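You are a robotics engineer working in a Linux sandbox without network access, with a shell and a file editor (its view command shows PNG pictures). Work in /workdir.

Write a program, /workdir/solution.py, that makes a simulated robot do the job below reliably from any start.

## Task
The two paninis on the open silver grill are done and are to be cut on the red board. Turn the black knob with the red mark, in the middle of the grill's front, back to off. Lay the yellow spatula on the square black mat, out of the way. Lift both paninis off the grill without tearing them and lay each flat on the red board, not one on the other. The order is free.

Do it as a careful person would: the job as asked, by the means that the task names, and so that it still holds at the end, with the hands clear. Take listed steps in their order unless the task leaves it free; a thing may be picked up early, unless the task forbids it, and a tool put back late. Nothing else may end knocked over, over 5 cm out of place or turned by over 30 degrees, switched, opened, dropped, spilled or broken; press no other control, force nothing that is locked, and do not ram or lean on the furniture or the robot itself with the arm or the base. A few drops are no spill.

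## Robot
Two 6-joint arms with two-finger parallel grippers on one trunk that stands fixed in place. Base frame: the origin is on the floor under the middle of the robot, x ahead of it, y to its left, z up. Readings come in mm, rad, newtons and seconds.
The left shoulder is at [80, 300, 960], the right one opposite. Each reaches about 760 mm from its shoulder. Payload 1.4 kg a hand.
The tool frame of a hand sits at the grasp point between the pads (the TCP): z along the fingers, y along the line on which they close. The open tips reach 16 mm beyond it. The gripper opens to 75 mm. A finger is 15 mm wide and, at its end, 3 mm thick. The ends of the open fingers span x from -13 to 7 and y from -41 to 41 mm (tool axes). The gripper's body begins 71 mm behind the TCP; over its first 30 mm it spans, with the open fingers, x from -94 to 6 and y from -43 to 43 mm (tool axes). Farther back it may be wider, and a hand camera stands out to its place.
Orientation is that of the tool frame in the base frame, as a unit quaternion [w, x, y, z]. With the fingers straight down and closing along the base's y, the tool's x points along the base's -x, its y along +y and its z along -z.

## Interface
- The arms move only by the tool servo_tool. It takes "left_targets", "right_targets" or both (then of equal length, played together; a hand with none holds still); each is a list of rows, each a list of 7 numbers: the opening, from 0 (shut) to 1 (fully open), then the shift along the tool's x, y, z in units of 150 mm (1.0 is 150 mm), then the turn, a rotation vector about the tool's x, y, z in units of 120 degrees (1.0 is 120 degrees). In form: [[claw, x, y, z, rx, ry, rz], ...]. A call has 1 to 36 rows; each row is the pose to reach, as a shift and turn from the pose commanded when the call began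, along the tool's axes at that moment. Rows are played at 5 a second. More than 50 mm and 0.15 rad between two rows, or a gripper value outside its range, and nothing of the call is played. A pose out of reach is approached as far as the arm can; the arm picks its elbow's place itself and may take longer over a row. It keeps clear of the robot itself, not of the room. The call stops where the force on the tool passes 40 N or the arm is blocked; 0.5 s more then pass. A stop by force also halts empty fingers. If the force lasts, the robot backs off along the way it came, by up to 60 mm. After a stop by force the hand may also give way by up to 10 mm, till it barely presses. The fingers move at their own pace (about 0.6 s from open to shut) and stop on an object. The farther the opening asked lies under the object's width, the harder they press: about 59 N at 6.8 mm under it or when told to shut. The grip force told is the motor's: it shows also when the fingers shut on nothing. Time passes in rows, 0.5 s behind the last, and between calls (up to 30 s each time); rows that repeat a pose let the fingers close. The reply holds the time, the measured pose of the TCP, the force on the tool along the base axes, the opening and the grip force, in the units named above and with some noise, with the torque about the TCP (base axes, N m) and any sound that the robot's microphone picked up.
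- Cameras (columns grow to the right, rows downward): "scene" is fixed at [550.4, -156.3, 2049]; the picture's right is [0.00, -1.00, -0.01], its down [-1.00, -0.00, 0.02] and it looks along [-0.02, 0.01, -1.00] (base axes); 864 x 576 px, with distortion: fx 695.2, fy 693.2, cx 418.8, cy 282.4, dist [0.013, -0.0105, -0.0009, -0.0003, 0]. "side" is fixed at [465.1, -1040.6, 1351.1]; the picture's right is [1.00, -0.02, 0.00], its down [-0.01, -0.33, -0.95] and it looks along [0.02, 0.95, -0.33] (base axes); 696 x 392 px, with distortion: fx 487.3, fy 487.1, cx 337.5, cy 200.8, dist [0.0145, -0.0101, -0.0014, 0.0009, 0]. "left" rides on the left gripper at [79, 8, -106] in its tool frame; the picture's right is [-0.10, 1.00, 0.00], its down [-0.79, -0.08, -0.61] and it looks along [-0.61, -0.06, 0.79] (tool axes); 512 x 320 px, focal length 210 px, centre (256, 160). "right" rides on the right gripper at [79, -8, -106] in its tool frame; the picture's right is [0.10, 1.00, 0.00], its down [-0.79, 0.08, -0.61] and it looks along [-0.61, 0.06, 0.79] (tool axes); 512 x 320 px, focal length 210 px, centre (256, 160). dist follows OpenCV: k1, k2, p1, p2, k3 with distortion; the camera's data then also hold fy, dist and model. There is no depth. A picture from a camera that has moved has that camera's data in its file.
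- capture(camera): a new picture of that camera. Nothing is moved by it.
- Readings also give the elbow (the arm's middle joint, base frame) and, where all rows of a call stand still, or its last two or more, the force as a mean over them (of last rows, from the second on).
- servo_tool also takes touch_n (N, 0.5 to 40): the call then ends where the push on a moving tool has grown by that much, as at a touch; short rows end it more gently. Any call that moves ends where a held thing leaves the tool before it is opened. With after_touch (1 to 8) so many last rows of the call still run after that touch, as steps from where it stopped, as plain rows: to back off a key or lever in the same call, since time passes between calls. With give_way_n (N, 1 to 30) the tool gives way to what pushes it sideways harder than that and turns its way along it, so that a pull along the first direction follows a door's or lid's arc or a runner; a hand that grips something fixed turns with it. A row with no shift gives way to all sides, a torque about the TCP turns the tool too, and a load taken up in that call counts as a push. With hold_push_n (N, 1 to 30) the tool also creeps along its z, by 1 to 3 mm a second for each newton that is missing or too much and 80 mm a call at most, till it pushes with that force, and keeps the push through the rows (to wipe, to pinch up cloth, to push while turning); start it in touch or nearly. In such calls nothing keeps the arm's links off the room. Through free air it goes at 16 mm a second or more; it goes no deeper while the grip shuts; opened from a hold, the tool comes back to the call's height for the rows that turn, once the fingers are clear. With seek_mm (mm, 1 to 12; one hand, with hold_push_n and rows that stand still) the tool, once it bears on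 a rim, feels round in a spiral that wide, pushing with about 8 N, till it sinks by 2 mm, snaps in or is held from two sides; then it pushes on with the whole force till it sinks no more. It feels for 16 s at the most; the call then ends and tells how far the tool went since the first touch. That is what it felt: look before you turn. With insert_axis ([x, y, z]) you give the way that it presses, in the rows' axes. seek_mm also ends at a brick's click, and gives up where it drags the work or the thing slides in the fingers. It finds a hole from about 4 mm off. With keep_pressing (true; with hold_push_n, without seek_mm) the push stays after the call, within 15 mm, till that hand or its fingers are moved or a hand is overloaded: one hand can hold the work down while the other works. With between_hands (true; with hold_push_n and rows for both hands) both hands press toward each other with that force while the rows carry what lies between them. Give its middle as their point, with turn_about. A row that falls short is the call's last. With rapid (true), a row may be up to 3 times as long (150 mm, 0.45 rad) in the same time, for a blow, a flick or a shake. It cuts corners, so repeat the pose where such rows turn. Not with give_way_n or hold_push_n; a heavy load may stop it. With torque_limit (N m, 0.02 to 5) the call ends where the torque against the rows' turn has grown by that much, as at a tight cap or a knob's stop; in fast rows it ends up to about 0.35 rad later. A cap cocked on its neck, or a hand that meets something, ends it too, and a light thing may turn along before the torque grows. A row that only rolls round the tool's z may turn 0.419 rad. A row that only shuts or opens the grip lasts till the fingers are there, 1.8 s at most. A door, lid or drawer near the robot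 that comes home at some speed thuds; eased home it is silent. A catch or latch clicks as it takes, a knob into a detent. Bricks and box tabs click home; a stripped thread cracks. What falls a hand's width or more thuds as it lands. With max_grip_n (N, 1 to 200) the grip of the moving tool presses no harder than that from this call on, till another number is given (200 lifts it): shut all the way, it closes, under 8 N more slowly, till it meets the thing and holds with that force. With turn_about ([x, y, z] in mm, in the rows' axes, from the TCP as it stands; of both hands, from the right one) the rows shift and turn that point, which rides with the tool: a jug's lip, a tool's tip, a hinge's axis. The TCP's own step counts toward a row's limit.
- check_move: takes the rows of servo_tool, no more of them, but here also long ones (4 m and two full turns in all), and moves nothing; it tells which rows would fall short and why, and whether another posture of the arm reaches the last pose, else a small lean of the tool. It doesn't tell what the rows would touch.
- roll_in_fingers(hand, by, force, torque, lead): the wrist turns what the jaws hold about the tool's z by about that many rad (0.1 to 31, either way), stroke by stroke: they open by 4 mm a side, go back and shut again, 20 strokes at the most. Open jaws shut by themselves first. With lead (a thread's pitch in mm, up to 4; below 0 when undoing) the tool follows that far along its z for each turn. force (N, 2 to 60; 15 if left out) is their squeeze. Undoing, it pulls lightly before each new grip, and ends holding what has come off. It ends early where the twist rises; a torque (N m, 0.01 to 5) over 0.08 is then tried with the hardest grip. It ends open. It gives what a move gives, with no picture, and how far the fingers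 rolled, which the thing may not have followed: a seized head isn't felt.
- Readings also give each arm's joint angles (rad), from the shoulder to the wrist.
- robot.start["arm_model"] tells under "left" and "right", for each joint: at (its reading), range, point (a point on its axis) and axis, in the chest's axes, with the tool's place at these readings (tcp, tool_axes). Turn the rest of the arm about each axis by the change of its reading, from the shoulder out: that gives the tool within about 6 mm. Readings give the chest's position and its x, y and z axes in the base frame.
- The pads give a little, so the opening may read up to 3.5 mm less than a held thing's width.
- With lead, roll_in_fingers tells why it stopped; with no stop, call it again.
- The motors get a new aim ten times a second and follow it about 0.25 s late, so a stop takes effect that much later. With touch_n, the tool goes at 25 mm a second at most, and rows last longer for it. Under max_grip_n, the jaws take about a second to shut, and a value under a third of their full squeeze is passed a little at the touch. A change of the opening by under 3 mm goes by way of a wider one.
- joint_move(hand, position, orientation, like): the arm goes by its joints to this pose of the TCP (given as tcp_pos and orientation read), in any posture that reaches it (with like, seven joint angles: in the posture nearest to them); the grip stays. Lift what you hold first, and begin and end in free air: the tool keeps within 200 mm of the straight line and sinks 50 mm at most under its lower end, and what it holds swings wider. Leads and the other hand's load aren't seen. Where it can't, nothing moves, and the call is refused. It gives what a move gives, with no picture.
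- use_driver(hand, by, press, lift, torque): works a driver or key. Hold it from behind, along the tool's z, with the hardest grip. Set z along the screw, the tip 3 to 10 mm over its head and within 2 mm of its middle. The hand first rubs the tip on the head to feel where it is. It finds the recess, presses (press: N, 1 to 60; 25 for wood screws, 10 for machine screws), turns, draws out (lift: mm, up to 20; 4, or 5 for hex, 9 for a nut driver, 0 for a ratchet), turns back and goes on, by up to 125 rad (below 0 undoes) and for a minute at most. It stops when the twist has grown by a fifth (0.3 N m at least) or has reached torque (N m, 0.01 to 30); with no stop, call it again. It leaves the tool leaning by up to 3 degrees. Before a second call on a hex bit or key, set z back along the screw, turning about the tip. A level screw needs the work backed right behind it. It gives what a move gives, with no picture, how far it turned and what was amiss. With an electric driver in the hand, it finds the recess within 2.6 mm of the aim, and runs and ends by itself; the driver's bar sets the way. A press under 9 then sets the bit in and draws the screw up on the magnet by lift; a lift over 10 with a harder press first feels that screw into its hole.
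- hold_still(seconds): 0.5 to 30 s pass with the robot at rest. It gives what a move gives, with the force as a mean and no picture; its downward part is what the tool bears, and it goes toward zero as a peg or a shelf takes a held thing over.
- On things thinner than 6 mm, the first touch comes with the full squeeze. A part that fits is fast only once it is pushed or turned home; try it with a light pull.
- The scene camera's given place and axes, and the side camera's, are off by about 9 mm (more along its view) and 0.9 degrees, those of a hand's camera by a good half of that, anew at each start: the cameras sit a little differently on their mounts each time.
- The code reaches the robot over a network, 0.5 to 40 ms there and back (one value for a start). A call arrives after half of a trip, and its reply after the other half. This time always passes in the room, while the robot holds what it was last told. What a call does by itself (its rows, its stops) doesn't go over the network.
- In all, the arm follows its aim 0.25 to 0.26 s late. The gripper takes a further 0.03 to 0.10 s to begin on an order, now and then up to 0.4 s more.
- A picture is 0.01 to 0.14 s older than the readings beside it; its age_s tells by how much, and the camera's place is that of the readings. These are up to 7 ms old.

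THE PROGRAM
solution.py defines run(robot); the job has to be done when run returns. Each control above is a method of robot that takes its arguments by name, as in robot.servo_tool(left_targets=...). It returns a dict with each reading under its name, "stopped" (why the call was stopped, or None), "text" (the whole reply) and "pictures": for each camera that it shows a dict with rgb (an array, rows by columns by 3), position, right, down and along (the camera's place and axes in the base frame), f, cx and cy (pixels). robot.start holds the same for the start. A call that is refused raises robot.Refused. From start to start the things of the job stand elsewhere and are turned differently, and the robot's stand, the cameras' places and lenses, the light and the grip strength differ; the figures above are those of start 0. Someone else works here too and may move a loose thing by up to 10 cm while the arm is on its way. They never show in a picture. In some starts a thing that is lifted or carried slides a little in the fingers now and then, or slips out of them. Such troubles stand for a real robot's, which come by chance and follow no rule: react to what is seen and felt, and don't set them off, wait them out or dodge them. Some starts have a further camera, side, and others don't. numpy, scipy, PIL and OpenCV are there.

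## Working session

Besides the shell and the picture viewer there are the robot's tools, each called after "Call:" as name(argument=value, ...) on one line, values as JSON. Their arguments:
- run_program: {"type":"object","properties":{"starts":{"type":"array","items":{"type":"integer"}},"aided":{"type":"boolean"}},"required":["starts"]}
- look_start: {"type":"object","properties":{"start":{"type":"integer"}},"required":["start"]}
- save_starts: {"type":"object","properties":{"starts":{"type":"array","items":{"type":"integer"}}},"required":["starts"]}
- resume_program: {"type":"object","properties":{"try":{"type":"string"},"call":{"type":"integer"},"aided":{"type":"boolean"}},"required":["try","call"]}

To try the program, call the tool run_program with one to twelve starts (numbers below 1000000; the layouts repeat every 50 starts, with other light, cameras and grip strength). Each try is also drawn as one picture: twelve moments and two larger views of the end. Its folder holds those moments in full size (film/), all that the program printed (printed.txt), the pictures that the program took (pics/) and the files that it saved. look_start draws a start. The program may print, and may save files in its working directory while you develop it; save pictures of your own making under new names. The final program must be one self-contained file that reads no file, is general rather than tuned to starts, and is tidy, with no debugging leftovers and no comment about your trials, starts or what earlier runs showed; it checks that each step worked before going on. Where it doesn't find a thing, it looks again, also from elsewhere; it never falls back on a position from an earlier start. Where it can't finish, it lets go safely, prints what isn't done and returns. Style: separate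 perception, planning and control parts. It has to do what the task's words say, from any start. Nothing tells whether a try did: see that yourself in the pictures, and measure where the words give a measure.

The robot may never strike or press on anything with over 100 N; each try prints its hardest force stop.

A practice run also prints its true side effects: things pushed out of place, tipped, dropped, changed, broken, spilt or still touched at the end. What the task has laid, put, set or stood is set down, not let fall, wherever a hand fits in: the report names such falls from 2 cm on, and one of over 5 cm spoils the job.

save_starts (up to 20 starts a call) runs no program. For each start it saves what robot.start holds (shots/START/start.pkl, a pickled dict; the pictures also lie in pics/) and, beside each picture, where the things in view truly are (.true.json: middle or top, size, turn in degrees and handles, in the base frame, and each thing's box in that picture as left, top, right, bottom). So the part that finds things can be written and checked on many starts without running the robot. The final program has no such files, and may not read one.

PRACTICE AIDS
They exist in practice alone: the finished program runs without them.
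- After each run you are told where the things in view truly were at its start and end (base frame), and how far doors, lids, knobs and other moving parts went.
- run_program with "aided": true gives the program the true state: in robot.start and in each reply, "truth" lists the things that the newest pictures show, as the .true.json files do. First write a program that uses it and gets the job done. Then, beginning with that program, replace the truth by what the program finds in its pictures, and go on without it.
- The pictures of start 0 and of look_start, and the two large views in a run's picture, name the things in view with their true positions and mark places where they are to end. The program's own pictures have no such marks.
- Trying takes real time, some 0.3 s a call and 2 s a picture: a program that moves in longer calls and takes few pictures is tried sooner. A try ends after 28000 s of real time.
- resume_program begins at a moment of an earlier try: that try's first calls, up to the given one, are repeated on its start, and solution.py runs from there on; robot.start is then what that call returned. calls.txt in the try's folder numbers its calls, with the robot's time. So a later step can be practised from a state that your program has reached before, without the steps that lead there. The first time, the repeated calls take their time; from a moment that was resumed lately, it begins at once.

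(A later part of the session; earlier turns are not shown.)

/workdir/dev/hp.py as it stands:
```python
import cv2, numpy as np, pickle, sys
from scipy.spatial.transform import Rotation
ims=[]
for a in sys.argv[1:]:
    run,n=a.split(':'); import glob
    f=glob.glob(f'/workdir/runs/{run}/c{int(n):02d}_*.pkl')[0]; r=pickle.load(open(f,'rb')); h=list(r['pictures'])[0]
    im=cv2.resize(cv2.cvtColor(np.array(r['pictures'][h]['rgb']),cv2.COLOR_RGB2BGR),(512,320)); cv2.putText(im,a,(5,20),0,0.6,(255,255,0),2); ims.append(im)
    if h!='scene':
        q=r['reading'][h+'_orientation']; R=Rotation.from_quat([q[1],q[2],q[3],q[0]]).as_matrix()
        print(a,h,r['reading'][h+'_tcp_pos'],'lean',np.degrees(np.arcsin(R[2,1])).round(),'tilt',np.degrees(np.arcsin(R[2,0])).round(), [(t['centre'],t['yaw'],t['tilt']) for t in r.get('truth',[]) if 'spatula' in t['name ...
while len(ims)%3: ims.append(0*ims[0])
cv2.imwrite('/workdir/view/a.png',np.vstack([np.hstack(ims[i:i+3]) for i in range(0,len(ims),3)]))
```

```bash
cd /workdir; cat src/f_job.py
```

```text
# ======================================================================================
# Control: the job
# ======================================================================================

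NOT_THERE = "the hand does not see it where it lay"


def need(found, complaint):
    if found is None:
        raise Trouble(complaint)
    return found


class Job:
    """Looks at the counter, does the next step that is still open, and looks again."""

    ATTEMPTS = {"knob": 4, "spatula": 10, "panini": 9}

    def __init__(self, robot):
        self.robot = robot
        self.arms = {hand: Arm(robot, hand) for hand in ("right", "left")}
        self.reach = {hand: arm.kinematics for hand, arm in self.arms.items()}
        self.advance = overhead_advance(overhead_view(robot.start["pictures"]["scene"]))
        self.drift = np.zeros(3)        # the overhead camera's error, as measured at the knob
        self.scene = read_scene(Scene(), self.overhead(robot.start))
        self.knob = None
        self.face_up = True             # the spatula, as a hand last saw it

    def work(self):
        steps = {"knob": self.switch_off, "spatula": self.move_spatula, "panini": self.serve_panini}
        attempts = Counter()
        if not self.scene.complete:
            self.survey()
        while todo := [name for name in self.left_to_do() if attempts[name] < self.ATTEMPTS[name]]:
            attempts[todo[0]] += 1
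            try:
                steps[todo[0]]()
            except Trouble as trouble:
                print(f"{todo[0]}: {trouble}")
                self.let_go()
            self.survey()

    def left_to_do(self):
        scene, todo = self.scene, {}
        if not (self.knob and self.knob.off):
            todo["knob"] = "the knob is not at off"
        if not (scene.spatula and scene.mat and spatula_margin(scene.spatula, scene.mat) > -12):
            todo["spatula"] = "the spatula is not on the mat"
        if not scene.board or len(scene.paninis) < 2 or unserved(scene):
            todo["panini"] = "the paninis are not both on the board"
        return todo

    # Looking and keeping safe ----------------------------------------------------------

    def overhead(self, reply=None):
        reply = reply or self.robot.capture(camera="scene")
        view = overhead_view(reply["pictures"]["scene"], self.advance)
        view.pose = view.pose.shifted(self.drift)
        return view

    def second_looks(self):
        """The counter from overhead once more, then from each raised hand."""
        yield self.overhead()
        for hand, lookout in LOOKOUTS:
            with suppress(Trouble):
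                self.arms[hand].travel(lookout, self.scene.obstacles)
                yield self.arms[hand].look()
            self.park()

    def survey(self):
        """Map the counter anew, with the hands out of the way."""
        self.park()
        scene = read_scene(Scene(), self.overhead())
        scene = replace(scene, plate=scene.plate or self.scene.plate)
        looks = self.second_looks()
        while not scene.complete and (view := next(looks, None)):
            scene = read_scene(scene, view)
        self.scene = scene
        self.park()
        if DEBUG: self.tell()

    def inspect(self, arm, viewpoint, measure, complaint):
        """Measure a thing with the hand's camera, from other places too if need be."""
        for shift in ([0, 0, 0], [-40, 15, 10], [-40, -15, 25]):
            arm.travel(viewpoint.shifted(shift), self.scene.obstacles)
            if found := measure(arm.look()):
                return found
        raise Trouble(complaint)

    def park(self):
        for arm in self.arms.values():
            for _ in range(3):
                if arm.parked:
                    arm.anchor()
                    break
                try:
                    arm.travel(arm.home, self.scene.obstacles)
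                except Trouble:
                    arm.withdraw()

    def let_go(self):
        """After a failed step: put back what is still held, open the hands and draw them away."""
        for arm in self.arms.values():
            if arm.holding:
                with suppress(Trouble):
                    if arm.target.gap(arm.taken_at)[0] > 60:
                        z = max(arm.taken_at.p[2] + PANINI_LIFT, arm.target.p[2])
                        arm.move(arm.target.at_height(z), arm.taken_at.at_height(z))
                    arm.move(arm.taken_at, speed=SLOW)
            if not arm.parked:
                with suppress(Trouble):
                    arm.open(KNOB_OPENING if arm.width < 13 else MAX_OPENING)
                arm.withdraw()
            arm.opening = MAX_OPENING

    def carry(self, arm, load, choose_place, hover):
        """Bring the load over its place; choose anew if the board or the mat has been moved."""
        for _ in range(3):
            if not arm.holding:
                raise Trouble("it has slipped out of the fingers")
            place = need(choose_place(self.scene), "there is no place to lay it")
            arm.travel(place.shifted(hover * UP), self.scene.obstacles, load)
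            before = self.scene
            self.scene = follow_surfaces(before, self.overhead())
            if self.scene is before and arm.holding:
                arm.settle(4)
                return place
        raise Trouble("its place keeps moving")

    # The knob --------------------------------------------------------------------------

    def switch_off(self):
        plate = need(self.scene.plate, "the grill is not in sight")
        arm = min(self.arms.values(), key=lambda arm: arm.home.gap(plate)[0])
        knob = self.find_knob(arm)
        if knob.off:
            return
        arm.opening = 50.0
        arm.travel(knob_grasp(knob.pose, knob.angle, 25), [COUNTER])
        arm.settle(2.5, rounds=3)
        knob = need(measure_knob(arm.look(), knob.pose), "the knob is not between the fingers")
        standoff = self.grip_bar(arm, knob)
        angles = np.linspace(knob.angle, -2.0, 20)
        arm.follow([knob_grasp(knob.pose, angle, standoff) for angle in angles])
        arm.relax()
        arm.target = arm.target.shifted(-5 * knob.pose.R[:, 0])
        arm.open(KNOB_OPENING)
        arm.move(arm.target.shifted(-25 * knob.pose.R[:, 0]))
        arm.opening = MAX_OPENING
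        if not self.find_knob(arm).off:
            raise Trouble(f"the knob stands at {self.knob.angle:.0f} degrees")

    def find_knob(self, arm):
        """At first it is known by its red mark, and its place corrects the overhead camera."""
        def measure(view):
            knob = measure_knob(view, guess, (0,) if self.knob else WIDE_SEARCH)
            return knob if knob and (knob.lit or self.knob) else None

        guess = self.knob.pose if self.knob else knob_pose(self.scene.plate)
        knob = self.inspect(arm, knob_view(guess), measure, "the marked knob is not in sight")
        if not self.knob:
            self.drift = (knob.pose.p - guess.p) * [1, 1, 0]
        self.knob = knob
        return knob

    @staticmethod
    def grip_bar(arm, knob):
        """The fingers' gap tells whether they hold the bar, its broad foot or nothing."""
        arm.opening, standoff = KNOB_OPENING, 0.0
        arm.move(knob_grasp(knob.pose, knob.angle, 18), speed=SLOW)
        for _ in range(3):
            arm.move(knob_grasp(knob.pose, knob.angle, standoff), speed=SLOW)
            arm.settle(2.5)
            if DEBUG: arm.snap()
            width = arm.shut(KNOB_GRIP)
            if 4 < width < 13:
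                return standoff
            arm.open(KNOB_OPENING)
            standoff += 5 if width > 4 else -5
        raise Trouble("the fingers missed the knob's bar")

    # The spatula -----------------------------------------------------------------------

    def move_spatula(self):
        spatula = need(self.scene.spatula, "the spatula is not in sight")
        need(self.scene.mat, "the mat is not in sight")
        transfer = need(plan_spatula(self.scene, self.reach, self.face_up),
                        "no hand can take it to the mat")
        arm, hold = self.arms[transfer.hand], transfer.hold
        if DEBUG: print("HOLD", describe(transfer))
        measure = partial(measure_spatula, guess=spatula, along=hold.grip.p[0],
                          was_face_up=self.face_up)
        seen, self.face_up = self.inspect(arm, spatula_view(spatula @ hold.grasp), measure,
                                          NOT_THERE)
        if hold.by_neck and not self.face_up:
            raise Trouble("it has rolled over and needs another hold")
        self.grip_spatula(arm, seen, hold)
        hold = replace(hold, grip=hold.grip.at_height(arm.pose.p[2] - spatula.p[2]))
        arm.lift(arm.target.shifted(SPATULA_LIFT * UP))
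        self.scene = replace(self.scene, spatula=None)
        choose_place = partial(plan_laying, kinematics=arm.kinematics,
                               transfer=replace(transfer, hold=hold))
        place = self.carry(arm, spatula_load(hold.grip), choose_place, SPATULA_HOVER)
        arm.move(place.shifted(-7 * UP), speed=SLOW)
        arm.open(hold.opening)
        arm.move(place.shifted(SPATULA_LIFT * UP))
        arm.opening = MAX_OPENING
        self.scene = replace(self.scene, spatula=place @ hold.grip.inverse())

    @staticmethod
    def grip_spatula(arm, spatula, hold):
        """Fingers that get no lower are on the ground; those that meet nothing are too high."""
        grasp, arm.opening = spatula @ hold.grasp, hold.opening
        arm.move(grasp.advanced(-35))
        arm.settle(3)
        for deeper in (0, 6):
            arm.move(grasp.advanced(hold.press + deeper), speed=SLOW)
            if hold.by_neck:
                arm.settle(4, rounds=1)
                if arm.pose.p[2] > arm.target.p[2] + 4:
                    arm.relax()
            if DEBUG: arm.snap()
            if 6 < arm.shut(SPATULA_GRIP) < 40 and (hold.by_neck or arm.shut(HANDLE_GRIP) > 6):
                return
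            arm.open(hold.opening)
        raise Trouble("the fingers missed it")

    # The paninis -----------------------------------------------------------------------

    def serve_panini(self):
        need(self.scene.board, "the board is not in sight")
        panini, pinch = need(plan_panini(self.scene, self.reach), "none can be taken to the board")
        if DEBUG: print("PINCH", pinch, panini.pose.p, panini.pose.yaw)
        arm = self.arms[pinch.hand]
        self.pinch_panini(arm, panini, pinch)
        height = arm.pose.p[2] - pinch.tool(panini.pose, 0).p[2]
        arm.lift(lifted(arm.target))
        if DEBUG: arm.snap()
        self.scene = self.scene.without(panini)
        choose_place = partial(plan_serving, kinematics=arm.kinematics, panini=panini, pinch=pinch)
        place = self.carry(arm, pinch.load, choose_place, PANINI_LIFT).shifted(height * UP)
        if DEBUG: arm.snap()
        arm.move(place.shifted(-9 * UP), speed=SLOW)
        if DEBUG: arm.snap()
        arm.open()
        arm.move(*retreat(place))

    def pinch_panini(self, arm, panini, pinch):
        """Slide the open fingers along its sides until it fills them, and squeeze it lightly.

        If they close far, they have only its very end and must go farther on.
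        """
        lying = self.inspect(arm, pinch.view(panini.pose),
                             partial(measure_panini, guess=panini, end=pinch.end), NOT_THERE)
        arm.move(pinch.tool(lying, 84))
        arm.settle(2.5)
        if DEBUG: arm.snap()
        arm.move(pinch.tool(lying, 70), speed=SLOW)
        arm.settle(2)
        short = PINCH_PUSH
        for least_width in (56, 54, 52, 48):
            raised = self.slide_over_ribs(arm, pinch.tool(lying, short))
            if DEBUG: arm.snap()
            width = arm.shut(PANINI_TOUCH)
            if least_width < width < 72 and arm.shut(PANINI_GRIP) > 38:
                return
            arm.open()
            short -= np.clip(0.8 * (63 - width), 6, 22)
            lying = lying.shifted((raised or -1.5) * UP)
        raise Trouble("the fingers found no good hold on it")

    @staticmethod
    def slide_over_ribs(arm, grasp):
        """Fingertips that catch are drawn back and sent on higher; returns by how much."""
        for raised in (0, 4, 8):
            goal = arm.kinematics.drawn_in(grasp.shifted(raised * UP), 3)
            with suppress(Trouble):
                arm.move(goal, speed=SLOW)
            lag = (goal.p - arm.pose.p) * [1, 1, 0]
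            if np.linalg.norm(lag) < 12:
                arm.settle(3, rounds=1)
                return raised
            arm.move(goal.shifted(4 * UP - lag - 6 * unit(lag)))
            arm.settle(2)
        raise Trouble("the fingers are blocked")


def run(robot):
    job = Job(robot)
    try:
        job.work()
    except Exception as error:      # whatever it is, the hands must end empty and clear
        print(f"Giving up: {error!r}")
        if DEBUG: print(traceback.format_exc())
        job.let_go()
        job.park()
    for complaint in job.left_to_do().values():
        print(f"Not done: {complaint}.")
```

Call:
resume_program(try="045_start463", call=21, aided=true)

```text
start 463: the program ran to its end; ended at 214 s after 89 calls; force stops 0; side effects: spatula was dropped, not set down; picture: runs/046_start463/film.png
truly, at the start (base frame, mm): function dial middle [512.0, -518.0, 957.0], turned to 80.5 degrees (shut 0.0, open 80.0); high heat spatula middle [550.0, -181.0, 936.0], turned -90.0 degrees; table mat top [474.0, 192.0, 916.0], turned -166.0 degrees; panini middle [620.0, -457.0, 1024.0]; board top [550.0, -180.0, 921.0], turned 0.0 degrees; panini middle [616.0, -590.0, 1024.0]; table mat middle [474.0, 192.0, 913.0], turned -166.0 degrees; heat dial middle [512.0, -590.0, 956.0], turned to 216.0 degrees (shut 0.0, open 216.0); dinner plate middle [550.0, 600.0, 922.0], turned -90.0 degrees; top right drawer unit drawer middle [542.0, -590.0, 778.0], slid to 0.0 (shut 0.0, open 475.0); panini grill middle [650.0, -520.0, 974.0], turned -90.0 degrees; left cabinet drawer middle [542.0, 555.0, 778.0], slid to 0.0 (shut 0.0, open 475.0); plastic board middle [550.0, -180.0, 915.0], turned 0.0 degrees
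truly, at the end (base frame, mm): function dial middle [512.0, -518.0, 957.0], turned to 80.5 degrees (shut 0.0, open 80.0); high heat spatula middle [707.0, 0.0, 929.0], turned 74.0 degrees; table mat top [467.0, 193.0, 916.0], turned -167.0 degrees; panini middle [620.0, -457.0, 1024.0]; board top [550.0, -180.0, 921.0], turned 0.0 degrees; panini middle [616.0, -590.0, 1024.0]; heat dial middle [512.0, -590.0, 956.0], turned to 216.0 degrees (shut 0.0, open 216.0); dinner plate middle [550.0, 600.0, 922.0], turned -90.0 degrees; panini grill middle [650.0, -520.0, 974.0], turned -90.0 degrees; top right drawer unit drawer middle [542.0, -590.0, 778.0], slid to 0.0 (shut 0.0, open 475.0); table mat middle [467.0, 193.0, 913.0], turned -167.0 degrees; drip drawer middle [660.0, -632.0, 929.0], slid to 0.0 (shut 0.0, open 95.0); plastic board middle [550.0, -180.0, 915.0], turned 0.0 degrees
truly, parts that move: function dial turns from 0 (shut) to 80 (open) degrees: 80.5 at the start, 80.5 to 80.5 on the way, 80.5 at the end; heat dial turns from 0 (shut) to 216 (open) degrees: 216 at the start, 216 to 216 on the way, 216 at the end; top right drawer unit drawer slides from 0 (shut) to 475 (open) mm: 0 at the start, 0 to 0 on the way, 0 at the end; left cabinet drawer slides from 0 (shut) to 475 (open) mm: 0 at the start, 0 to 0 on the way, 0 at the end; drip drawer slides from 0 (shut) to 95 (open) mm: 0 at the start, 0 to 0 on the way, 0 at the end; second right drawer unit drawer slides from 0 (shut) to 475 (open) mm: 0 at the start, 0 to 0 on the way, 0 at the end; upper grill plate turns from 0 (shut) to 21 (open) degrees: 2.6 at the start, 2.6 to 2.6 on the way, 2.6 at the end; middle cabinet drawer slides from 0 (shut) to 475 (open) mm: 0 at the start, 0 to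 0 on the way, 0 at the end
```

Call:
resume_program(try="045_start466", call=22, aided=true)

```text
start 466: the program ran to its end; ended at 94 s after 27 calls; force stops 0; side effects: none; picture: runs/047_start466/film.png
truly, at the start (base frame, mm): function dial middle [512.0, -518.0, 957.0], turned to 80.5 degrees (shut 0.0, open 80.0); high heat spatula middle [550.0, -181.0, 936.0], turned -90.0 degrees; table mat top [492.0, 215.0, 916.0], turned 171.0 degrees; panini middle [620.0, -457.0, 1024.0]; board top [550.0, -180.0, 921.0], turned 0.0 degrees; panini middle [616.0, -590.0, 1024.0]; table mat middle [492.0, 215.0, 913.0], turned 171.0 degrees; heat dial middle [512.0, -590.0, 956.0], turned to 216.0 degrees (shut 0.0, open 216.0); dinner plate middle [550.0, 600.0, 922.0], turned -90.0 degrees; top right drawer unit drawer middle [542.0, -590.0, 778.0], slid to 0.0 (shut 0.0, open 475.0); panini grill middle [650.0, -520.0, 974.0], turned -90.0 degrees; left cabinet drawer middle [542.0, 555.0, 778.0], slid to 0.0 (shut 0.0, open 475.0); plastic board middle [550.0, -180.0, 915.0], turned 0.0 degrees
truly, at the end (base frame, mm): function dial middle [512.0, -518.0, 957.0], turned to 80.5 degrees (shut 0.0, open 80.0); high heat spatula middle [478.0, 237.0, 933.0], turned 133.0 degrees; table mat top [494.0, 209.0, 916.0], turned 173.0 degrees; panini middle [620.0, -457.0, 1024.0]; board top [550.0, -180.0, 921.0], turned 0.0 degrees; panini middle [616.0, -590.0, 1024.0]; heat dial middle [512.0, -590.0, 956.0], turned to 216.0 degrees (shut 0.0, open 216.0); dinner plate middle [550.0, 600.0, 922.0], turned -90.0 degrees; panini grill middle [650.0, -520.0, 974.0], turned -90.0 degrees; top right drawer unit drawer middle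 [542.0, -590.0, 778.0], slid to 0.0 (shut 0.0, open 475.0); table mat middle [494.0, 209.0, 913.0], turned 173.0 degrees; plastic board middle [550.0, -180.0, 915.0], turned 0.0 degrees
truly, parts that move: function dial turns from 0 (shut) to 80 (open) degrees: 80.5 at the start, 80.5 to 80.5 on the way, 80.5 at the end; heat dial turns from 0 (shut) to 216 (open) degrees: 216 at the start, 216 to 216 on the way, 216 at the end; top right drawer unit drawer slides from 0 (shut) to 475 (open) mm: 0 at the start, 0 to 0 on the way, 0 at the end; left cabinet drawer slides from 0 (shut) to 475 (open) mm: 0 at the start, 0 to 0 on the way, 0 at the end; second right drawer unit drawer slides from 0 (shut) to 475 (open) mm: 0 at the start, 0 to 0 on the way, 0 at the end; upper grill plate turns from 0 (shut) to 21 (open) degrees: 2.6 at the start, 2.6 to 2.6 on the way, 2.6 at the end; middle cabinet drawer slides from 0 (shut) to 475 (open) mm: 0 at the start, 0 to 0 on the way, 0 at the end; microwave timer dial turns from 0 (shut) to 300 (open) degrees: 0 at the start, 0 to 0 on the way, 0 at the end
```

Call:
resume_program(try="045_start468", call=18, aided=true)

```text
start 468: the program ran to its end; ended at 116 s after 47 calls; force stops 0; side effects: none; picture: runs/048_start468/film.png
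truly, at the start (base frame, mm): function dial middle [512.0, -518.0, 957.0], turned to 80.5 degrees (shut 0.0, open 80.0); high heat spatula middle [550.0, -181.0, 936.0], turned -90.0 degrees; table mat top [483.0, 235.0, 916.0], turned 25.0 degrees; panini middle [620.0, -457.0, 1024.0]; board top [550.0, -180.0, 921.0], turned 0.0 degrees; panini middle [616.0, -590.0, 1024.0]; table mat middle [483.0, 235.0, 913.0], turned 25.0 degrees; heat dial middle [512.0, -590.0, 956.0], turned to 216.0 degrees (shut 0.0, open 216.0); dinner plate middle [550.0, 600.0, 922.0], turned -90.0 degrees; top right drawer unit drawer middle [542.0, -590.0, 778.0], slid to 0.0 (shut 0.0, open 475.0); panini grill middle [650.0, -520.0, 974.0], turned -90.0 degrees; left cabinet drawer middle [542.0, 555.0, 778.0], slid to 0.0 (shut 0.0, open 475.0); plastic board middle [550.0, -180.0, 915.0], turned 0.0 degrees
truly, at the end (base frame, mm): function dial middle [512.0, -518.0, 957.0], turned to 80.5 degrees (shut 0.0, open 80.0); high heat spatula middle [472.0, 237.0, 933.0], turned -21.0 degrees; table mat top [484.0, 235.0, 916.0], turned 25.0 degrees; panini middle [620.0, -457.0, 1024.0]; board top [552.0, -182.0, 921.0], turned 0.0 degrees; panini middle [616.0, -590.0, 1024.0]; heat dial middle [512.0, -590.0, 956.0], turned to 216.0 degrees (shut 0.0, open 216.0); table mat middle [484.0, 235.0, 913.0], turned 25.0 degrees; panini grill middle [650.0, -520.0, 974.0], turned -90.0 degrees; top right drawer unit drawer middle [542.0, -590.0, 778.0], slid to 0.0 (shut 0.0, open 475.0)
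truly, parts that move: function dial turns from 0 (shut) to 80 (open) degrees: 80.5 at the start, 80.5 to 80.5 on the way, 80.5 at the end; heat dial turns from 0 (shut) to 216 (open) degrees: 216 at the start, 216 to 216 on the way, 216 at the end; top right drawer unit drawer slides from 0 (shut) to 475 (open) mm: 0 at the start, 0 to 0 on the way, 0 at the end; left cabinet drawer slides from 0 (shut) to 475 (open) mm: 0 at the start, 0 to 0 on the way, 0 at the end; second right drawer unit drawer slides from 0 (shut) to 475 (open) mm: 0 at the start, 0 to 0 on the way, 0 at the end; upper grill plate turns from 0 (shut) to 21 (open) degrees: 2.6 at the start, 2.6 to 2.6 on the way, 2.6 at the end; middle cabinet drawer slides from 0 (shut) to 475 (open) mm: 0 at the start, 0 to 0 on the way, 0 at the end; kettle switch turns from 0 (shut) to 14 (open) degrees: 0 at the start, 0 to 0 on the way, 0 at the end
```

```bash
cd /workdir; cat runs/046_start463/printed.txt | cut -c1-220 | head -120
```

```text
50.4 r travel n6 p[ 438 -536  972] e[ 0.3 -3.4  2.3] 0.7d F[-5  3  0] M[ -6   3 -13] w74.6 g0.0 K80.5 S647,3,929/68.0/175 P620,-457,1024 P616,-590,1024 A550,-180,915 M474,192,913  
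   pic c01_right
   knob share 0.98 [ 514.2 -520.2  961.8] [ 519.8 -519.6  960.6] casing -2.5 angle 83.0 lit True
52.5 r travel n6 p[ 272 -499 1055] e[ 1.6  0.7 -4.9] 1.2d F[ 0  0 -1] M[-3 -5  3] w74.6 g0.0   
   pic c02_scene
SCENE G [ 643 -523 1004]-1 B [ 552 -183  921]-1 M [480 189 916]14 S [655   6 916]-114 -215 [('[ 619 -457 1004]-37', -198), ('[ 613 -591 1004]-54', -343)]
HOLD right mat=False neck=True along -6 tilt -32 lean -42 skew 0 cost 99
60.2 r travel n24 p[ 624   -9 1003] e[ 0.4  0.2 10.8] 0.8d F[6 3 4] M[-6 13  3] w74.6 g0.0 S648,10,929/67.0/175  
   pic c03_right
   spatula share 78/99/41/63 [-3.8 23.5  4.4]
spatula: it has rolled over and needs another hold
61.4 r open n1 p[ 624   -9 1001] e[ 0.2 -0.2  9. ] 0.7d F[ 1 -1  3] M[1 7 0] w74.6 g0.0   
62.5 r move n3 p[ 603  -22 1030] e[ 4.1  2.9 -1.1] 0.4d F[6 3 0] M[ 7 -5  1] w74.6 g0.1   
67.5 r travel n22 p[ 273 -502 1056] e[ 3.  -2.5 -3.7] 0.6d F[ 5 -3  3] M[-6  1  0] w74.6 g0.0   
   pic c04_scene
SCENE G [ 643 -523 1004]-1 B [ 552 -183  921]-1 M [480 189 916]14 S [657  13 916]-115 -208 [('[ 618 -457 1004]-36', -197), ('[ 613 -591 1004]-55', -343)]
HOLD left mat=False neck=False along -64 tilt -38 lean 30 skew 45 cost 158
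75.7 l travel n20 p[638  98 997] e[-2.7  4.5 -0.3] 1.0d F[-8  2 -3] M[3 9 6] w75.0 g0.1   
   pic c05_left
   spatula share 23/84/44/51 [-18.7  10.1  -3.2]
77.3 l move n3 p[619  99 958] e[ 0.9  1.8 -5.2] 0.6d F[10 -3  1] M[ 7 13 -8] w65.9 g0.0   
78.1 l settle n1 p[618  97 960] e[-0.  -0.2 -3. ] 0.4d F[ 4 -2  1] M[ 3  5 -6] w65.9 g0.0   
78.8 l settle n1 p[618  96 962] e[-0.3 -0.4 -1.5] 0.2d F[ 4 -2  0] M[ 4 -3 -6] w65.9 g0.0   
81.3 l move n10 p[657  66 935] e[-3.   0.1 11.5] 0.8d F[-7  4  0] M[ 2  1 -5] w65.9 g0.1   
   pic c06_left
84.7 l shut n2 p[658  65 936] e[-1.3 -0.9 12.8] 1.1d F[-6  2  0] M[-7 -3 -2] w0.0 g0.0   
85.7 l shut n2 p[658  65 936] e[-1.3 -1.  12.8] 1.1d F[-6  2  0] M[-2 -7 -1] w0.0 g0.0   
86.6 l shut n2 p[658  65 936] e[-1.3 -1.  12.8] 1.1d F[-6  3 -1] M[-6 -6  0] w0.0 g0.0   
87.8 l open n1 p[658  65 936] e[-1.3 -1.1 12.9] 1.1d F[-6  2 -1] M[ 0 -3 -4] w65.9 g0.0   
88.5 l move n1 p[662  63 934] e[-1.1 -0.2 14. ] 1.2d F[-6  3  0] M[-3 -1 -6] w65.9 g0.0   
   pic c07_left
92.1 l shut n2 p[662  62 933] e[-1.4 -1.1 13.4] 1.1d F[-5  2  0] M[-3 -2  1] w0.0 g11.0 S650,11,929/67.0/175  
93.0 l shut n2 p[662  62 933] e[-1.4 -1.2 13.4] 1.1d F[-5  3  0] M[-4 -1  0] w0.0 g11.0   
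94.0 l shut n2 p[662  62 933] e[-1.4 -1.2 13.4] 1.1d F[-6  3  0] M[-7 -2 -2] w0.0 g11.5   
95.1 l open n1 p[663  63 934] e[-0.5 -0.6 14.5] 1.3d F[-3  2  0] M[ 1 -6  0] w66.2 g0.1   
spatula: the fingers missed it
96.0 l open n1 p[665  64 936] e[ 1.3  0.  16.4] 1.9d F[-6  3  0] M[  0 -12   1] w75.0 g0.0   
97.2 l move n3 p[642  76 967] e[ 1.1 -4.2  5.5] 1.1d F[ 9 -4  1] M[ 0 -6  5] w75.0 g0.0   
101.8 l travel n20 p[ 273  501 1060] e[ 2.8  1.1 -0.4] 0.6d F[-1  0 -2] M[ 8 -4 -2] w75.0 g0.1   
   pic c08_scene
SCENE G [ 643 -523 1004]-1 B [ 552 -183  921]-1 M [480 189 916]14 S [658  14 916]-115 -207 [('[ 618 -457 1004]-37', -197), ('[ 613 -591 1004]-55', -343)]
HOLD left mat=False neck=False along 6 tilt -38 lean 30 skew 45 cost 176
110.3 l travel n21 p[612  38 998] e[-0.7  6.4  0.1] 1.0d F[-11   5  -4] M[-1  1  5] w75.0 g0.0   
   pic c09_left
   spatula share 28/75/60/41 [-12.3   4.2  -6.2]
111.9 l move n3 p[608  31 961] e[2.2 2.4 0.9] 0.3d F[ 4 -2  2] M[ 4  6 -7] w65.9 g0.2   
112.7 l settle n1 p[605  27 959] e[-0.2 -1.  -1.3] 0.3d F[ 8 -3  2] M[ 2 13 -9] w65.9 g0.1   
115.2 l move n10 p[642  -5 934] e[-1.8  0.7 13. ] 1.2d F[-9  5  1] M[ -1   8 -11] w65.9 g0.0 S650,10,929/68.0/175  
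   pic c10_left
118.8 l shut n2 p[643  -6 925] e[-1.  -0.8  4.6] 0.9d F[0 0 1] M[2 3 1] w0.0 g11.5 S668,3,928/82.0/175  
119.8 l shut n2 p[643  -6 925] e[-1.  -0.9  4.5] 0.9d F[0 0 2] M[-1  2 -4] w0.0 g11.5 S668,4,929/82.0/175  
120.7 l shut n2 p[643  -6 925] e[-1.1 -0.9  4.5] 0.9d F[0 1 1] M[0 1 1] w0.0 g11.7   
121.8 l open n1 p[652  -2 934] e[ 8.   3.5 13.5] 3.3d F[-5  3  0] M[  0 -12   2] w66.2 g0.1   
122.6 l move n1 p[652  -3 934] e[ 5.1  5.6 17. ] 2.6d F[-13   8  -1] M[  2 -11  -4] w66.4 g0.0   
   pic c11_left
126.0 l shut n2 p[647 -12 926] e[-0.8 -2.8  9.5] 1.2d F[-1  1  0] M[0 0 0] w0.0 g43.5   
127.1 l open n1 p[655  -6 934] e[ 7.8  2.2 17.3] 3.4d F[0 2 0] M[-5 -1 -5] w66.1 g0.0   
spatula: the fingers missed it
128.0 l open n1 p[657  -6 936] e[10.   2.9 19.5] 4.0d F[3 1 3] M[-1  7  3] w74.9 g0.0   
129.2 l move n3 p[627   7 951] e[ 0.3 -2.8 -6.9] 0.6d F[ 8 -4  0] M[ -1 -10   4] w75.0 g0.1   
134.3 l travel n23 p[ 274  501 1059] e[ 3.8  1.3 -0.8] 0.7d F[6 4 4] M[ 5 -3  3] w75.0 g0.1   
   pic c12_scene
SCENE G [ 643 -523 1004]-1 B [ 552 -183  921]-1 M [480 189 916]14 S [674   7 916]-99 -232 [('[ 618 -457 1004]-36', -197), ('[ 613 -591 1004]-55', -343)]
HOLD left mat=False neck=False along -104 tilt -38 lean 30 skew 30 cost 129
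142.3 l travel n19 p[646 134 999] e[-3.4  3.8  1.9] 1.0d F[-13   4  -4] M[ 0 -2 -2] w75.0 g0.0   
   pic c13_left
   spatula share 38/100/44/50 [-16.4  10.6 -10.7]
143.9 l move n3 p[637 137 949] e[-0.1  1.1 -6.4] 0.7d F[ 8 -2  2] M[ 6  9 -3] w66.1 g0.0   
144.6 l settle n1 p[637 136 952] e[-0.1  0.3 -4.1] 0.4d F[4 0 0] M[-4  9 -7] w66.1 g0.2   
145.3 l settle n1 p[637 137 958] e[-0.3  1.   1.8] 0.5d F[-4  0 -1] M[  2 -15  -1] w66.1 g0.1   
147.9 l move n10 p[676 103 938] e[ 0.5  1.  22.5] 2.3d F[-8  2  0] M[4 6 0] w65.9 g0.1 M476,191,913  
   pic c14_left
151.3 l shut n2 p[677 102 932] e[ 0.9  0.5 15.7] 1.6d F[-3  1  0] M[-1 -1  1] w0.0 g0.1 S664,7,929/73.0/175  
152.2 l shut n2 p[677 102 932] e[ 0.9  0.5 15.7] 1.6d F[-4  1 -1] M[0 0 0] w0.0 g0.0   
153.2 l shut n2 p[677 102 932] e[ 0.9  0.5 15.6] 1.6d F[-4  0  1] M[ 2 -2  0] w0.0 g0.1   
154.3 l open n1 p[682 102 936] e[ 6.1  0.2 20.5] 3.2d F[-4  1  0] M[ 3 -3  3] w65.8 g0.1 M476,189,913  
155.0 l move n1 p[683 101 936] e[ 4.2  2.1 23.1] 3.2d F[-9  3  0] M[ 1 -6 -5] w65.8 g0.1   
   pic c15_left
158.4 l shut n2 p[680  98 929] e[ 0.8 -0.3 16.3] 1.9d F[-3  1  1] M[ 0 -2 -1] w0.0 g16.6 S666,8,929/68.0/175  
159.6 l open n1 p[686 101 934] e[ 6.6  2.4 22.1] 3.6d F[-4  2  0] M[-5 -8 -4] w65.9 g0.0   
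spatula: the fingers missed it
160.5 l open n1 p[688 102 937] e[ 8.6  3.4 24.9] 4.3d F[-2  2  1] M[-3 -9 -2] w74.9 g0.0   
161.6 l move n3 p[662 115 958] e[ 3.2 -1.8  4.7] 1.1d F[ 8 -3  0] M[-6 -8  7] w75.0 g0.0 M467,193,913  
166.2 l travel n20 p[ 272  501 1062] e[2.1 1.2 2.1] 0.7d F[4 2 2] M[ 0 -8 -1] w75.0 g0.1   
   pic c16_scene
SCENE G [ 643 -523 1004]-1 B [ 552 -183  921]-1 M [473 190 916]12 S [674  10 916]-114 -216 [('[ 618 -457 1004]-36', -197), ('[ 614 -592 1004]-55', -343)]
HOLD right mat=False neck=False along 40 tilt -33 lean -40 skew 0 cost 193
174.3 r travel n22 p[ 612  -45 1001] e[-2.6 -2.7  3.1] 0.4d F[-5 -3 -2] M[-1  4 -1] w74.6 g0.1 S665,8,929/68.0/175  
   pic c17_right
   spatula share 64/76/43/66 [ 0.9 27.7  7.8]
175.8 r move n3 p[620 -13 975] e[-3.4 -2.1  0.3] 0.2d F[-6 -4  0] M[-5  0  4] w65.8 g0.0   
176.6 r settle n1 p[622 -11 975] e[-0.4  0.1  0. ] 0.2d F[-6 -4 -2] M[-4  4  0] w65.8 g0.0   
179.5 r move n12 p[680  27 954] e[ 5.1  1.8 20.4] 2.4d F[-9 -6  1] M[1 1 7] w65.6 g0.1 S675,12,928/68.0/176  
   pic c18_right
183.1 r shut n2 p[679  26 936] e[3.7 1.6 1.9] 0.5d F[-5 -2 -1] M[ 2 -7  2] w0.0 g20.9 S702,1,926/63.0/178  
184.7 r open n1 p[694  20 956] e[18.4 -5.2 22.2] 5.4d F[4 0 1] M[  4 -15  -6] w65.8 g0.1 S703,2,928/64.0/176  
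185.4 r move n1 p[692  21 955] e[12.7 -6.6 24. ] 4.1d F[-10  -7   0] M[  0 -12   5] w65.8 g0.0   
   pic c19_right
188.8 r shut n2 p[684  27 940] e[ 5. -1.  9.] 1.2d F[-2 -2  1] M[ 0 -1 -2] w0.0 g19.1 S703,1,926/64.0/178  
189.9 r open n1 p[696  22 956] e[16.1 -5.8 25. ] 5.1d F[8 2 4] M[-4  7 -4] w65.8 g0.1 S704,2,928/65.0/176  
spatula: the fingers missed it
190.8 r open n1 p[697  21 958] e[17.2 -6.7 27.6] 5.4d F[-1 -3  1] M[ 1 -8  0] w74.6 g0.1 S704,2,928/65.0/175  
192.0 r move n3 p[664  10 961] e[ 9.1 -1.1 -8.7] 0.8d F[11  6  1] M[-3 -9 -1] w74.7 g0.1 S704,2,929/65.0/175  
197.8 r travel n26 p[ 273 -502 1058] e[ 2.9 -2.5 -1.5] 0.6d F[ 4 -2  3] M[-4  1 -2] w74.7 g0.2 S707,0,929/74.0/175  
   pic c20_scene
SCENE G [ 643 -523 1004]-1 B [ 552 -183  921]-1 M [473 190 916]12 S [714   3 916]-107 -238 [('[ 614 -592 1004]-55', -343), ('[ 618 -457 1004]-35', -197)]
spatula: no hand can take it to the mat
   pic c21_scene
SCENE G [ 643 -523 1004]-1 B [ 552 -183  921]-1 M [473 190 916]12 S [714   3 916]-107 -238 [('[ 614 -592 1004]-55', -343), ('[ 618 -457 1004]-35', -197)]
spatula: no hand can take it to the mat
   pic c22_scene
SCENE G [ 643 -523 1004]-1 B [ 552 -183  921]-1 M [473 190 916]12 S [714   2 916]-107 -239 [('[ 614 -592 1004]-55', -343), ('[ 618 -457 1004]-35', -197)]
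spatula: no hand can take it to the mat
   pic c23_scene
SCENE G [ 643 -523 1004]-1 B [ 552 -183  921]-1 M [473 190 916]12 S [714   3 916]-107 -238 [('[ 614 -592 1004]-56', -343), ('[ 618 -457 1004]-35', -197)]
spatula: no hand can take it to the mat
   pic c24_scene
SCENE G [ 643 -523 1004]-1 B [ 552 -183  921]-1 M [473 190 916]12 S [714   3 916]-107 -239 [('[ 614 -592 1004]-55', -343), ('[ 618 -457 1004]-35', -197)]
spatula: no hand can take it to the mat
   pic c25_scene
```

View /workdir/runs/046_start463/film.png

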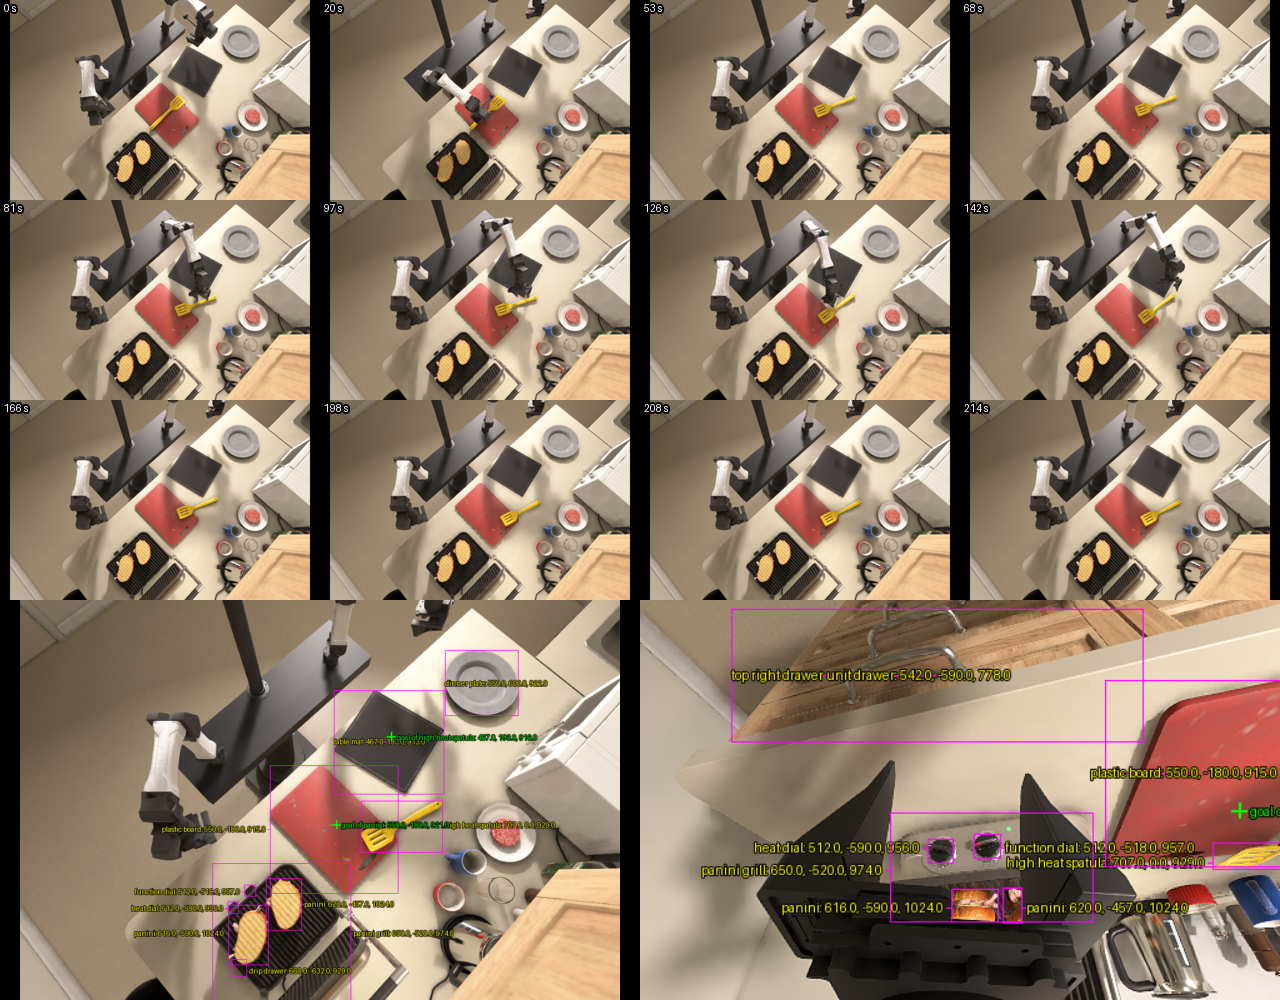

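```bash
cd /workdir; cat runs/047_start466/printed.txt runs/048_start468/printed.txt | cut -c1-200; python3 dev/hp.py 046:6 046:7 046:10 046:11 046:14 046:15 046:18 046:19
```

```text
49.0 r travel n6 p[ 436 -515  976] e[ 0.1 -4.3  5.9] 0.6d F[-2  0  2] M[ 2  5 -6] w75.0 g0.1 K80.5 S597,-11,925/79.0/176 P620,-457,1024 P616,-590,1024 A550,-180,915 M492,215,913  
   pic c01_right
   knob share 0.90 [ 515.2 -521.4  963.3] [ 516.1 -521.4  963.1] casing -3.5 angle 82.0 lit True
51.0 r travel n6 p[ 272 -500 1056] e[ 2.   0.  -4.1] 0.8d F[ 1  0 -3] M[-1 -5  3] w75.0 g0.0   
   pic c02_scene
SCENE G [ 639 -525 1004]-1 B [ 546 -188  921]-0 M [492 207 916]-9 S [595 -21 918]-101 -219 [('[ 611 -597 1004]-55', -346), ('[ 614 -462 1004]-37', -197)]
HOLD left mat=True neck=True along -8 tilt 0 lean -42 skew 0 cost 50
57.4 l travel n20 p[ 563   -4 1008] e[-2.2  2.9  2.9] 0.3d F[-10   5  -3] M[  6   0 -10] w75.0 g0.0   
   pic c03_left
   spatula share 62/81/60/76 [-4.   8.7 -0.4]
spatula: it has rolled over and needs another hold
58.5 l open n1 p[ 563   -5 1008] e[-2.8  1.5  2.6] 0.4d F[-4  4 -1] M[ 3  5 -8] w75.0 g0.1   
59.7 l move n3 p[ 543   -2 1042] e[ 0.9 -0.5 -9.9] 1.0d F[-1  1 -2] M[ -9  -7 -11] w75.0 g0.1   
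64.0 l travel n19 p[ 272  502 1059] e[ 2.   2.  -0.9] 0.5d F[3 1 3] M[4 3 9] w75.0 g0.1   
   pic c04_scene
SCENE G [ 639 -525 1004]-1 B [ 546 -188  921]-0 M [492 207 916]-9 S [595 -21 918]-101 -219 [('[ 611 -597 1004]-55', -346), ('[ 614 -462 1004]-37', -197)]
HOLD left mat=True neck=False along -99 tilt -42 lean 20 skew 30 cost 67
70.7 l travel n19 p[ 585  105 1001] e[-1.6  3.2  2.1] 0.5d F[0 0 0] M[ 5 12 10] w75.0 g0.0   
   pic c05_left
   spatula share 43/77/42/57 [-1.1  3.3 -8.8]
72.3 l move n3 p[588 100 966] e[1.6 0.7 7.6] 0.8d F[4 0 3] M[-1  7 -4] w65.9 g0.1   
73.0 l settle n1 p[586  99 958] e[-0.4  0.3  0.3] 0.2d F[0 1 1] M[ 3  3 -3] w65.9 g0.1   
75.3 l move n9 p[615  64 933] e[ 1.9 -2.9 12.3] 2.1d F[-6  4  7] M[-15   8 -16] w65.9 g0.0 S600,-13,926/79.0/176 M495,211,913  
   pic c06_left
78.2 l shut n2 p[615  61 928] e[ 2.2 -5.3  7.3] 1.8d F[-6  3  1] M[-4 -6  1] w14.9 g28.6 S653,-5,938/119.0/118 M496,213,913  
79.2 l shut n2 p[615  61 928] e[ 2.3 -5.1  7.4] 1.8d F[-6  2  1] M[ -5 -10   0] w14.7 g57.9   
81.1 l move n7 p[608  65 956] e[ -4.6  -1.2 -10.1] 1.6d F[-6  2 -3] M[-1 -2 -9] w14.7 g57.7 S647,-2,961/119.0/116  
85.2 l travel n18 p[422 296 956] e[-2.3  0.7 -4.6] 1.6d F[5 1 1] M[-1  7 -5] w14.5 g58.5 S477,245,962/135.0/116  
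   pic c07_scene
   hover [0.1 0.  0. ] [ 3.8 -2.   0. ]
86.4 l settle n1 p[424 294 961] e[-0.8 -0.9  0.1] 0.1d F[-1  0  0] M[ 2  7 -5] w14.5 g57.8 S478,243,968/134.0/117  
88.3 l move n7 p[426 295 928] e[1.5 0.1 8.7] 1.5d F[0 0 2] M[ 4 15  5] w14.5 g58.0 S481,244,937/134.0/117  
89.4 l open n1 p[438 295 938] e[13.1 -0.1 19. ] 5.1d F[0 0 2] M[ 3 -2  3] w66.1 g0.0 S478,237,933/133.0/129 M495,209,913  
90.5 l move n3 p[426 294 971] e[ 1.6 -0.9 -0.2] 1.1d F[-1 -1 -3] M[-4 -8  4] w66.4 g0.0 M494,209,913  
94.5 l travel n17 p[ 270  498 1060] e[ 0.5 -1.5  0.4] 0.9d F[-2 -3 -3] M[ 2 -7 -2] w75.0 g0.0   
   pic c08_scene
SCENE G [ 639 -525 1004]-1 B [ 546 -188  921]-0 M [494 201 916]-8 S [482 231 916]-48 14 [('[ 611 -597 1004]-55', -346), ('[ 614 -462 1004]-36', -197)]
                                                                                                                                                                                                        
   pic c01_right
   knob share 0.90 [ 517.9 -517.5  956. ] [ 518.8 -517.5  955.8] casing 1.5 angle 84.0 lit True
38.1 r travel n7 p[ 272 -499 1056] e[ 1.5  0.7 -4. ] 0.9d F[ 0  2 -3] M[ 1 -6  4] w75.0 g0.0   
   pic c02_scene
SCENE G [ 642 -520 1004]-0 B [ 550 -184  921]-0 M [486 230 916]25 S [ 617 -134  921]113 -395 [('[ 615 -594 1004]-56', -345), ('[ 619 -461 1004]-34', -199)]
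HOLD right mat=False neck=True along -12 tilt 0 lean -42 skew 0 cost 42
45.4 r travel n24 p[ 590 -159 1009] e[-3.  -1.6  0.8] 0.8d F[-8 -3 -3] M[7 4 3] w75.0 g0.1   
   pic c03_right
   spatula share 36/47/38/63 [-12.9  -4.1  -0.2]
spatula: it has rolled over and needs another hold
46.7 r open n1 p[ 590 -159 1009] e[-3.  -1.5  1. ] 0.8d F[-5 -1 -2] M[6 8 3] w75.0 g0.1   
47.8 r move n3 p[ 572 -166 1046] e[ 0.5  0.7 -8.1] 0.9d F[ 0  0 -2] M[ 2 -6  0] w75.0 g0.1   
53.3 r travel n24 p[ 272 -501 1058] e[ 1.9 -1.2 -1.5] 0.7d F[-1  2 -1] M[-9  1  5] w75.0 g0.1   
   pic c04_scene
SCENE G [ 642 -520 1004]-0 B [ 550 -184  921]-0 M [486 230 916]25 S [ 617 -134  921]113 -395 [('[ 615 -594 1004]-56', -345), ('[ 619 -461 1004]-34', -199)]
HOLD right mat=False neck=False along -121 tilt -42 lean 20 skew 15 cost 78
60.1 r travel n16 p[ 630 -230 1002] e[-1.8 -0.2  1.1] 0.4d F[-13  -4  -4] M[-2 -2  6] w75.0 g0.2 A550,-180,915  
   pic c05_right
   spatula share 32/32/27/27 [-11.5   4.1  -1.2]
61.5 r travel n2 p[ 592 -216 1006] e[ 1.1 -0.5 -5.2] 0.8d F[9 3 3] M[0 8 8] w75.0 g0.1   
   pic c06_right
   spatula share 55/82/38/39 [ 19.3  -5.6 -15.9]
63.8 r move n6 p[ 657 -238  958] e[-3.1  0.8  4.8] 0.4d F[-3 -1  0] M[-5  4 -7] w66.3 g0.1   
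64.5 r settle n1 p[ 662 -238  954] e[ 2.   0.7 -0. ] 0.2d F[-1  1  1] M[-1  5 -5] w66.3 g0.0   
67.0 r move n9 p[ 708 -259  946] e[12.3  1.8 30.1] 4.7d F[5 2 4] M[-4 10 -5] w66.0 g0.1 S617,-128,938/-66.0/128 A553,-181,915  
   pic c07_right
70.2 r shut n2 p[ 707 -260  936] e[10.8  0.5 19.6] 3.5d F[4 1 5] M[ 2  3 -6] w10.2 g26.8 S617,-124,938/-60.0/124  
71.2 r shut n2 p[ 707 -260  936] e[10.8  0.5 19.6] 3.4d F[4 2 5] M[ 2 16 -4] w10.2 g49.6 S617,-124,938/-61.0/124  
73.3 r move n8 p[ 676 -263  951] e[  1.1  -1.  -10.5] 0.8d F[9 1 1] M[ -2 -12  -3] w9.9 g48.2 S586,-129,955/-60.0/118  
76.7 r travel n14 p[538 -78 959] e[-0.3 -1.8 -9.4] 1.7d F[6 4 1] M[-3  7  4] w9.9 g47.9 S469,68,963/-69.0/117  
   pic c08_scene
   hover [ 2.4 -1.5  0. ] [-0.  0.  0.]
78.0 r settle n1 p[538 -77 967] e[-0.3 -0.8 -1.8] 0.3d F[9 9 1] M[-7 -1 -3] w9.9 g48.0 S470,69,969/-69.0/119  
79.9 r move n7 p[538 -76 936] e[-0.3  0.1 10.1] 1.1d F[5 5 4] M[ 8 11  6] w9.9 g47.7 S470,69,938/-69.0/119  
81.9 r open n1 p[546 -77 947] e[ 7.7 -0.6 20.7] 4.0d F[1 0 2] M[ 1  4 -1] w66.3 g0.1 S472,70,931/-66.0/130 A552,-182,915  
83.1 r move n3 p[538 -78 994] e[ 0.3 -1.3 16.1] 2.5d F[-7 -7 -3] M[  0 -10   1] w66.7 g0.0   
87.3 r travel n18 p[ 273 -501 1059] e[ 2.9 -1.4 -1.3] 0.3d F[ 5 -3  4] M[ -4   5 -11] w75.0 g0.1   
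   pic c09_scene
SCENE G [ 642 -520 1004]-0 B [ 552 -186  921]-0 M [486 230 916]25 S [475  67 918]112 -153 [('[ 615 -595 1004]-56', -343), ('[ 619 -461 1004]-34', -197)]
HOLD left mat=True neck=False along -50 tilt -30 lean 0 skew 15 cost 16
92.9 l travel n17 p[ 478   41 1000] e[-2.4  2.6  1.4] 0.9d F[-5  4 -2] M[ 3 -1  2] w75.0 g0.0 A552,-182,915  
   pic c10_left
   spatula share 89/88/78/85 [ -1.7 -24.3 -18.4]
94.7 l move n4 p[483  14 952] e[-2.3 -0.6  6. ] 1.1d F[2 1 3] M[ 1  2 -9] w66.0 g0.0   
95.5 l settle n1 p[483  15 941] e[-2.1  0.2 -5.3] 0.9d F[-2  2  0] M[2 8 0] w66.0 g0.1   
96.2 l settle n1 p[486  15 943] e[ 0.5 -0.1 -2.9] 0.3d F[-5  4 -2] M[-5  4  4] w66.0 g0.0   
98.2 l move n7 p[496   4 926] e[-3.1  4.7 15. ] 0.1d F[-8  7  4] M[-11  12  -9] w66.0 g0.1   
   pic c11_left
101.0 l shut n2 p[503  -3 926] e[ 4.2 -3.1 15. ] 1.8d F[-3  2  3] M[5 7 3] w20.8 g29.7 S456,59,933/-52.0/124  
101.9 l shut n2 p[504  -3 926] e[ 5.  -2.8 15.3] 2.0d F[-4  2  4] M[7 3 3] w19.8 g47.0 S458,60,934/-53.0/121  
103.9 l move n7 p[497   0 953] e[-2.2  0.6 -2.2] 0.7d F[-4  4 -1] M[ -1 -11  -3] w14.6 g45.6 S453,63,966/-54.0/92  
106.9 l travel n12 p[540 205 946] e[ -4.3  -3.5 -12.1] 2.2d F[ 0  1 -1] M[-4 -4 -9] w14.6 g45.0 S472,242,962/-27.0/91  
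   pic c12_scene
   hover [-0. -0.  0.] [0.2 0.3 0. ]
108.1 l settle n1 p[543 208 956] e[-1.2 -0.2 -2.6] 0.4d F[ 4 -2 -2] M[-8 -1  3] w14.6 g45.4 S475,244,969/-27.0/92  
110.1 l move n7 p[547 208 931] e[ 2.1 -0.4 14.4] 1.7d F[5 0 4] M[ 6 13 -1] w14.6 g44.8 S477,244,944/-27.0/91  
111.6 l open n1 p[546 207 931] e[ 1.9 -1.8 14.9] 1.8d F[ 1 -1  1] M[-3  6  2] w65.7 g0.1 S472,238,933/-21.0/129 M484,235,913  
112.8 l move n3 p[545 208 973] e[ 0.5 -0.3  4.4] 1.1d F[-2  0 -3] M[ -4 -13  -3] w65.7 g0.0 S472,237,933/-21.0/129  
116.2 l travel n14 p[ 272  500 1056] e[ 1.8  0.1 -4.2] 0.9d F[5 4 4] M[ 6 -3  8] w74.7 g0.0   
   pic c13_scene
SCENE G [ 642 -520 1004]-0 B [ 552 -186  921]-0 M [487 231 916]25 S [473 232 916]155 0 [('[ 615 -595 1004]-56', -343), ('[ 619 -462 1004]-34', -197)]
                                                                                                                                                                                                        Traceback (most recent call last):
  File "/workdir/dev/hp.py", line 6, in <module>
    f=glob.glob(f'/workdir/runs/{run}/c{int(n):02d}_*.pkl')[0]; r=pickle.load(open(f,'rb')); h=list(r['pictures'])[0]
      ~~~~~~~~~~~~~~~~~~~~~~~~~~~~~~~~~~~~~~~~~~~~~~~~~~~~~^^^
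IndexError: list index out of range
```

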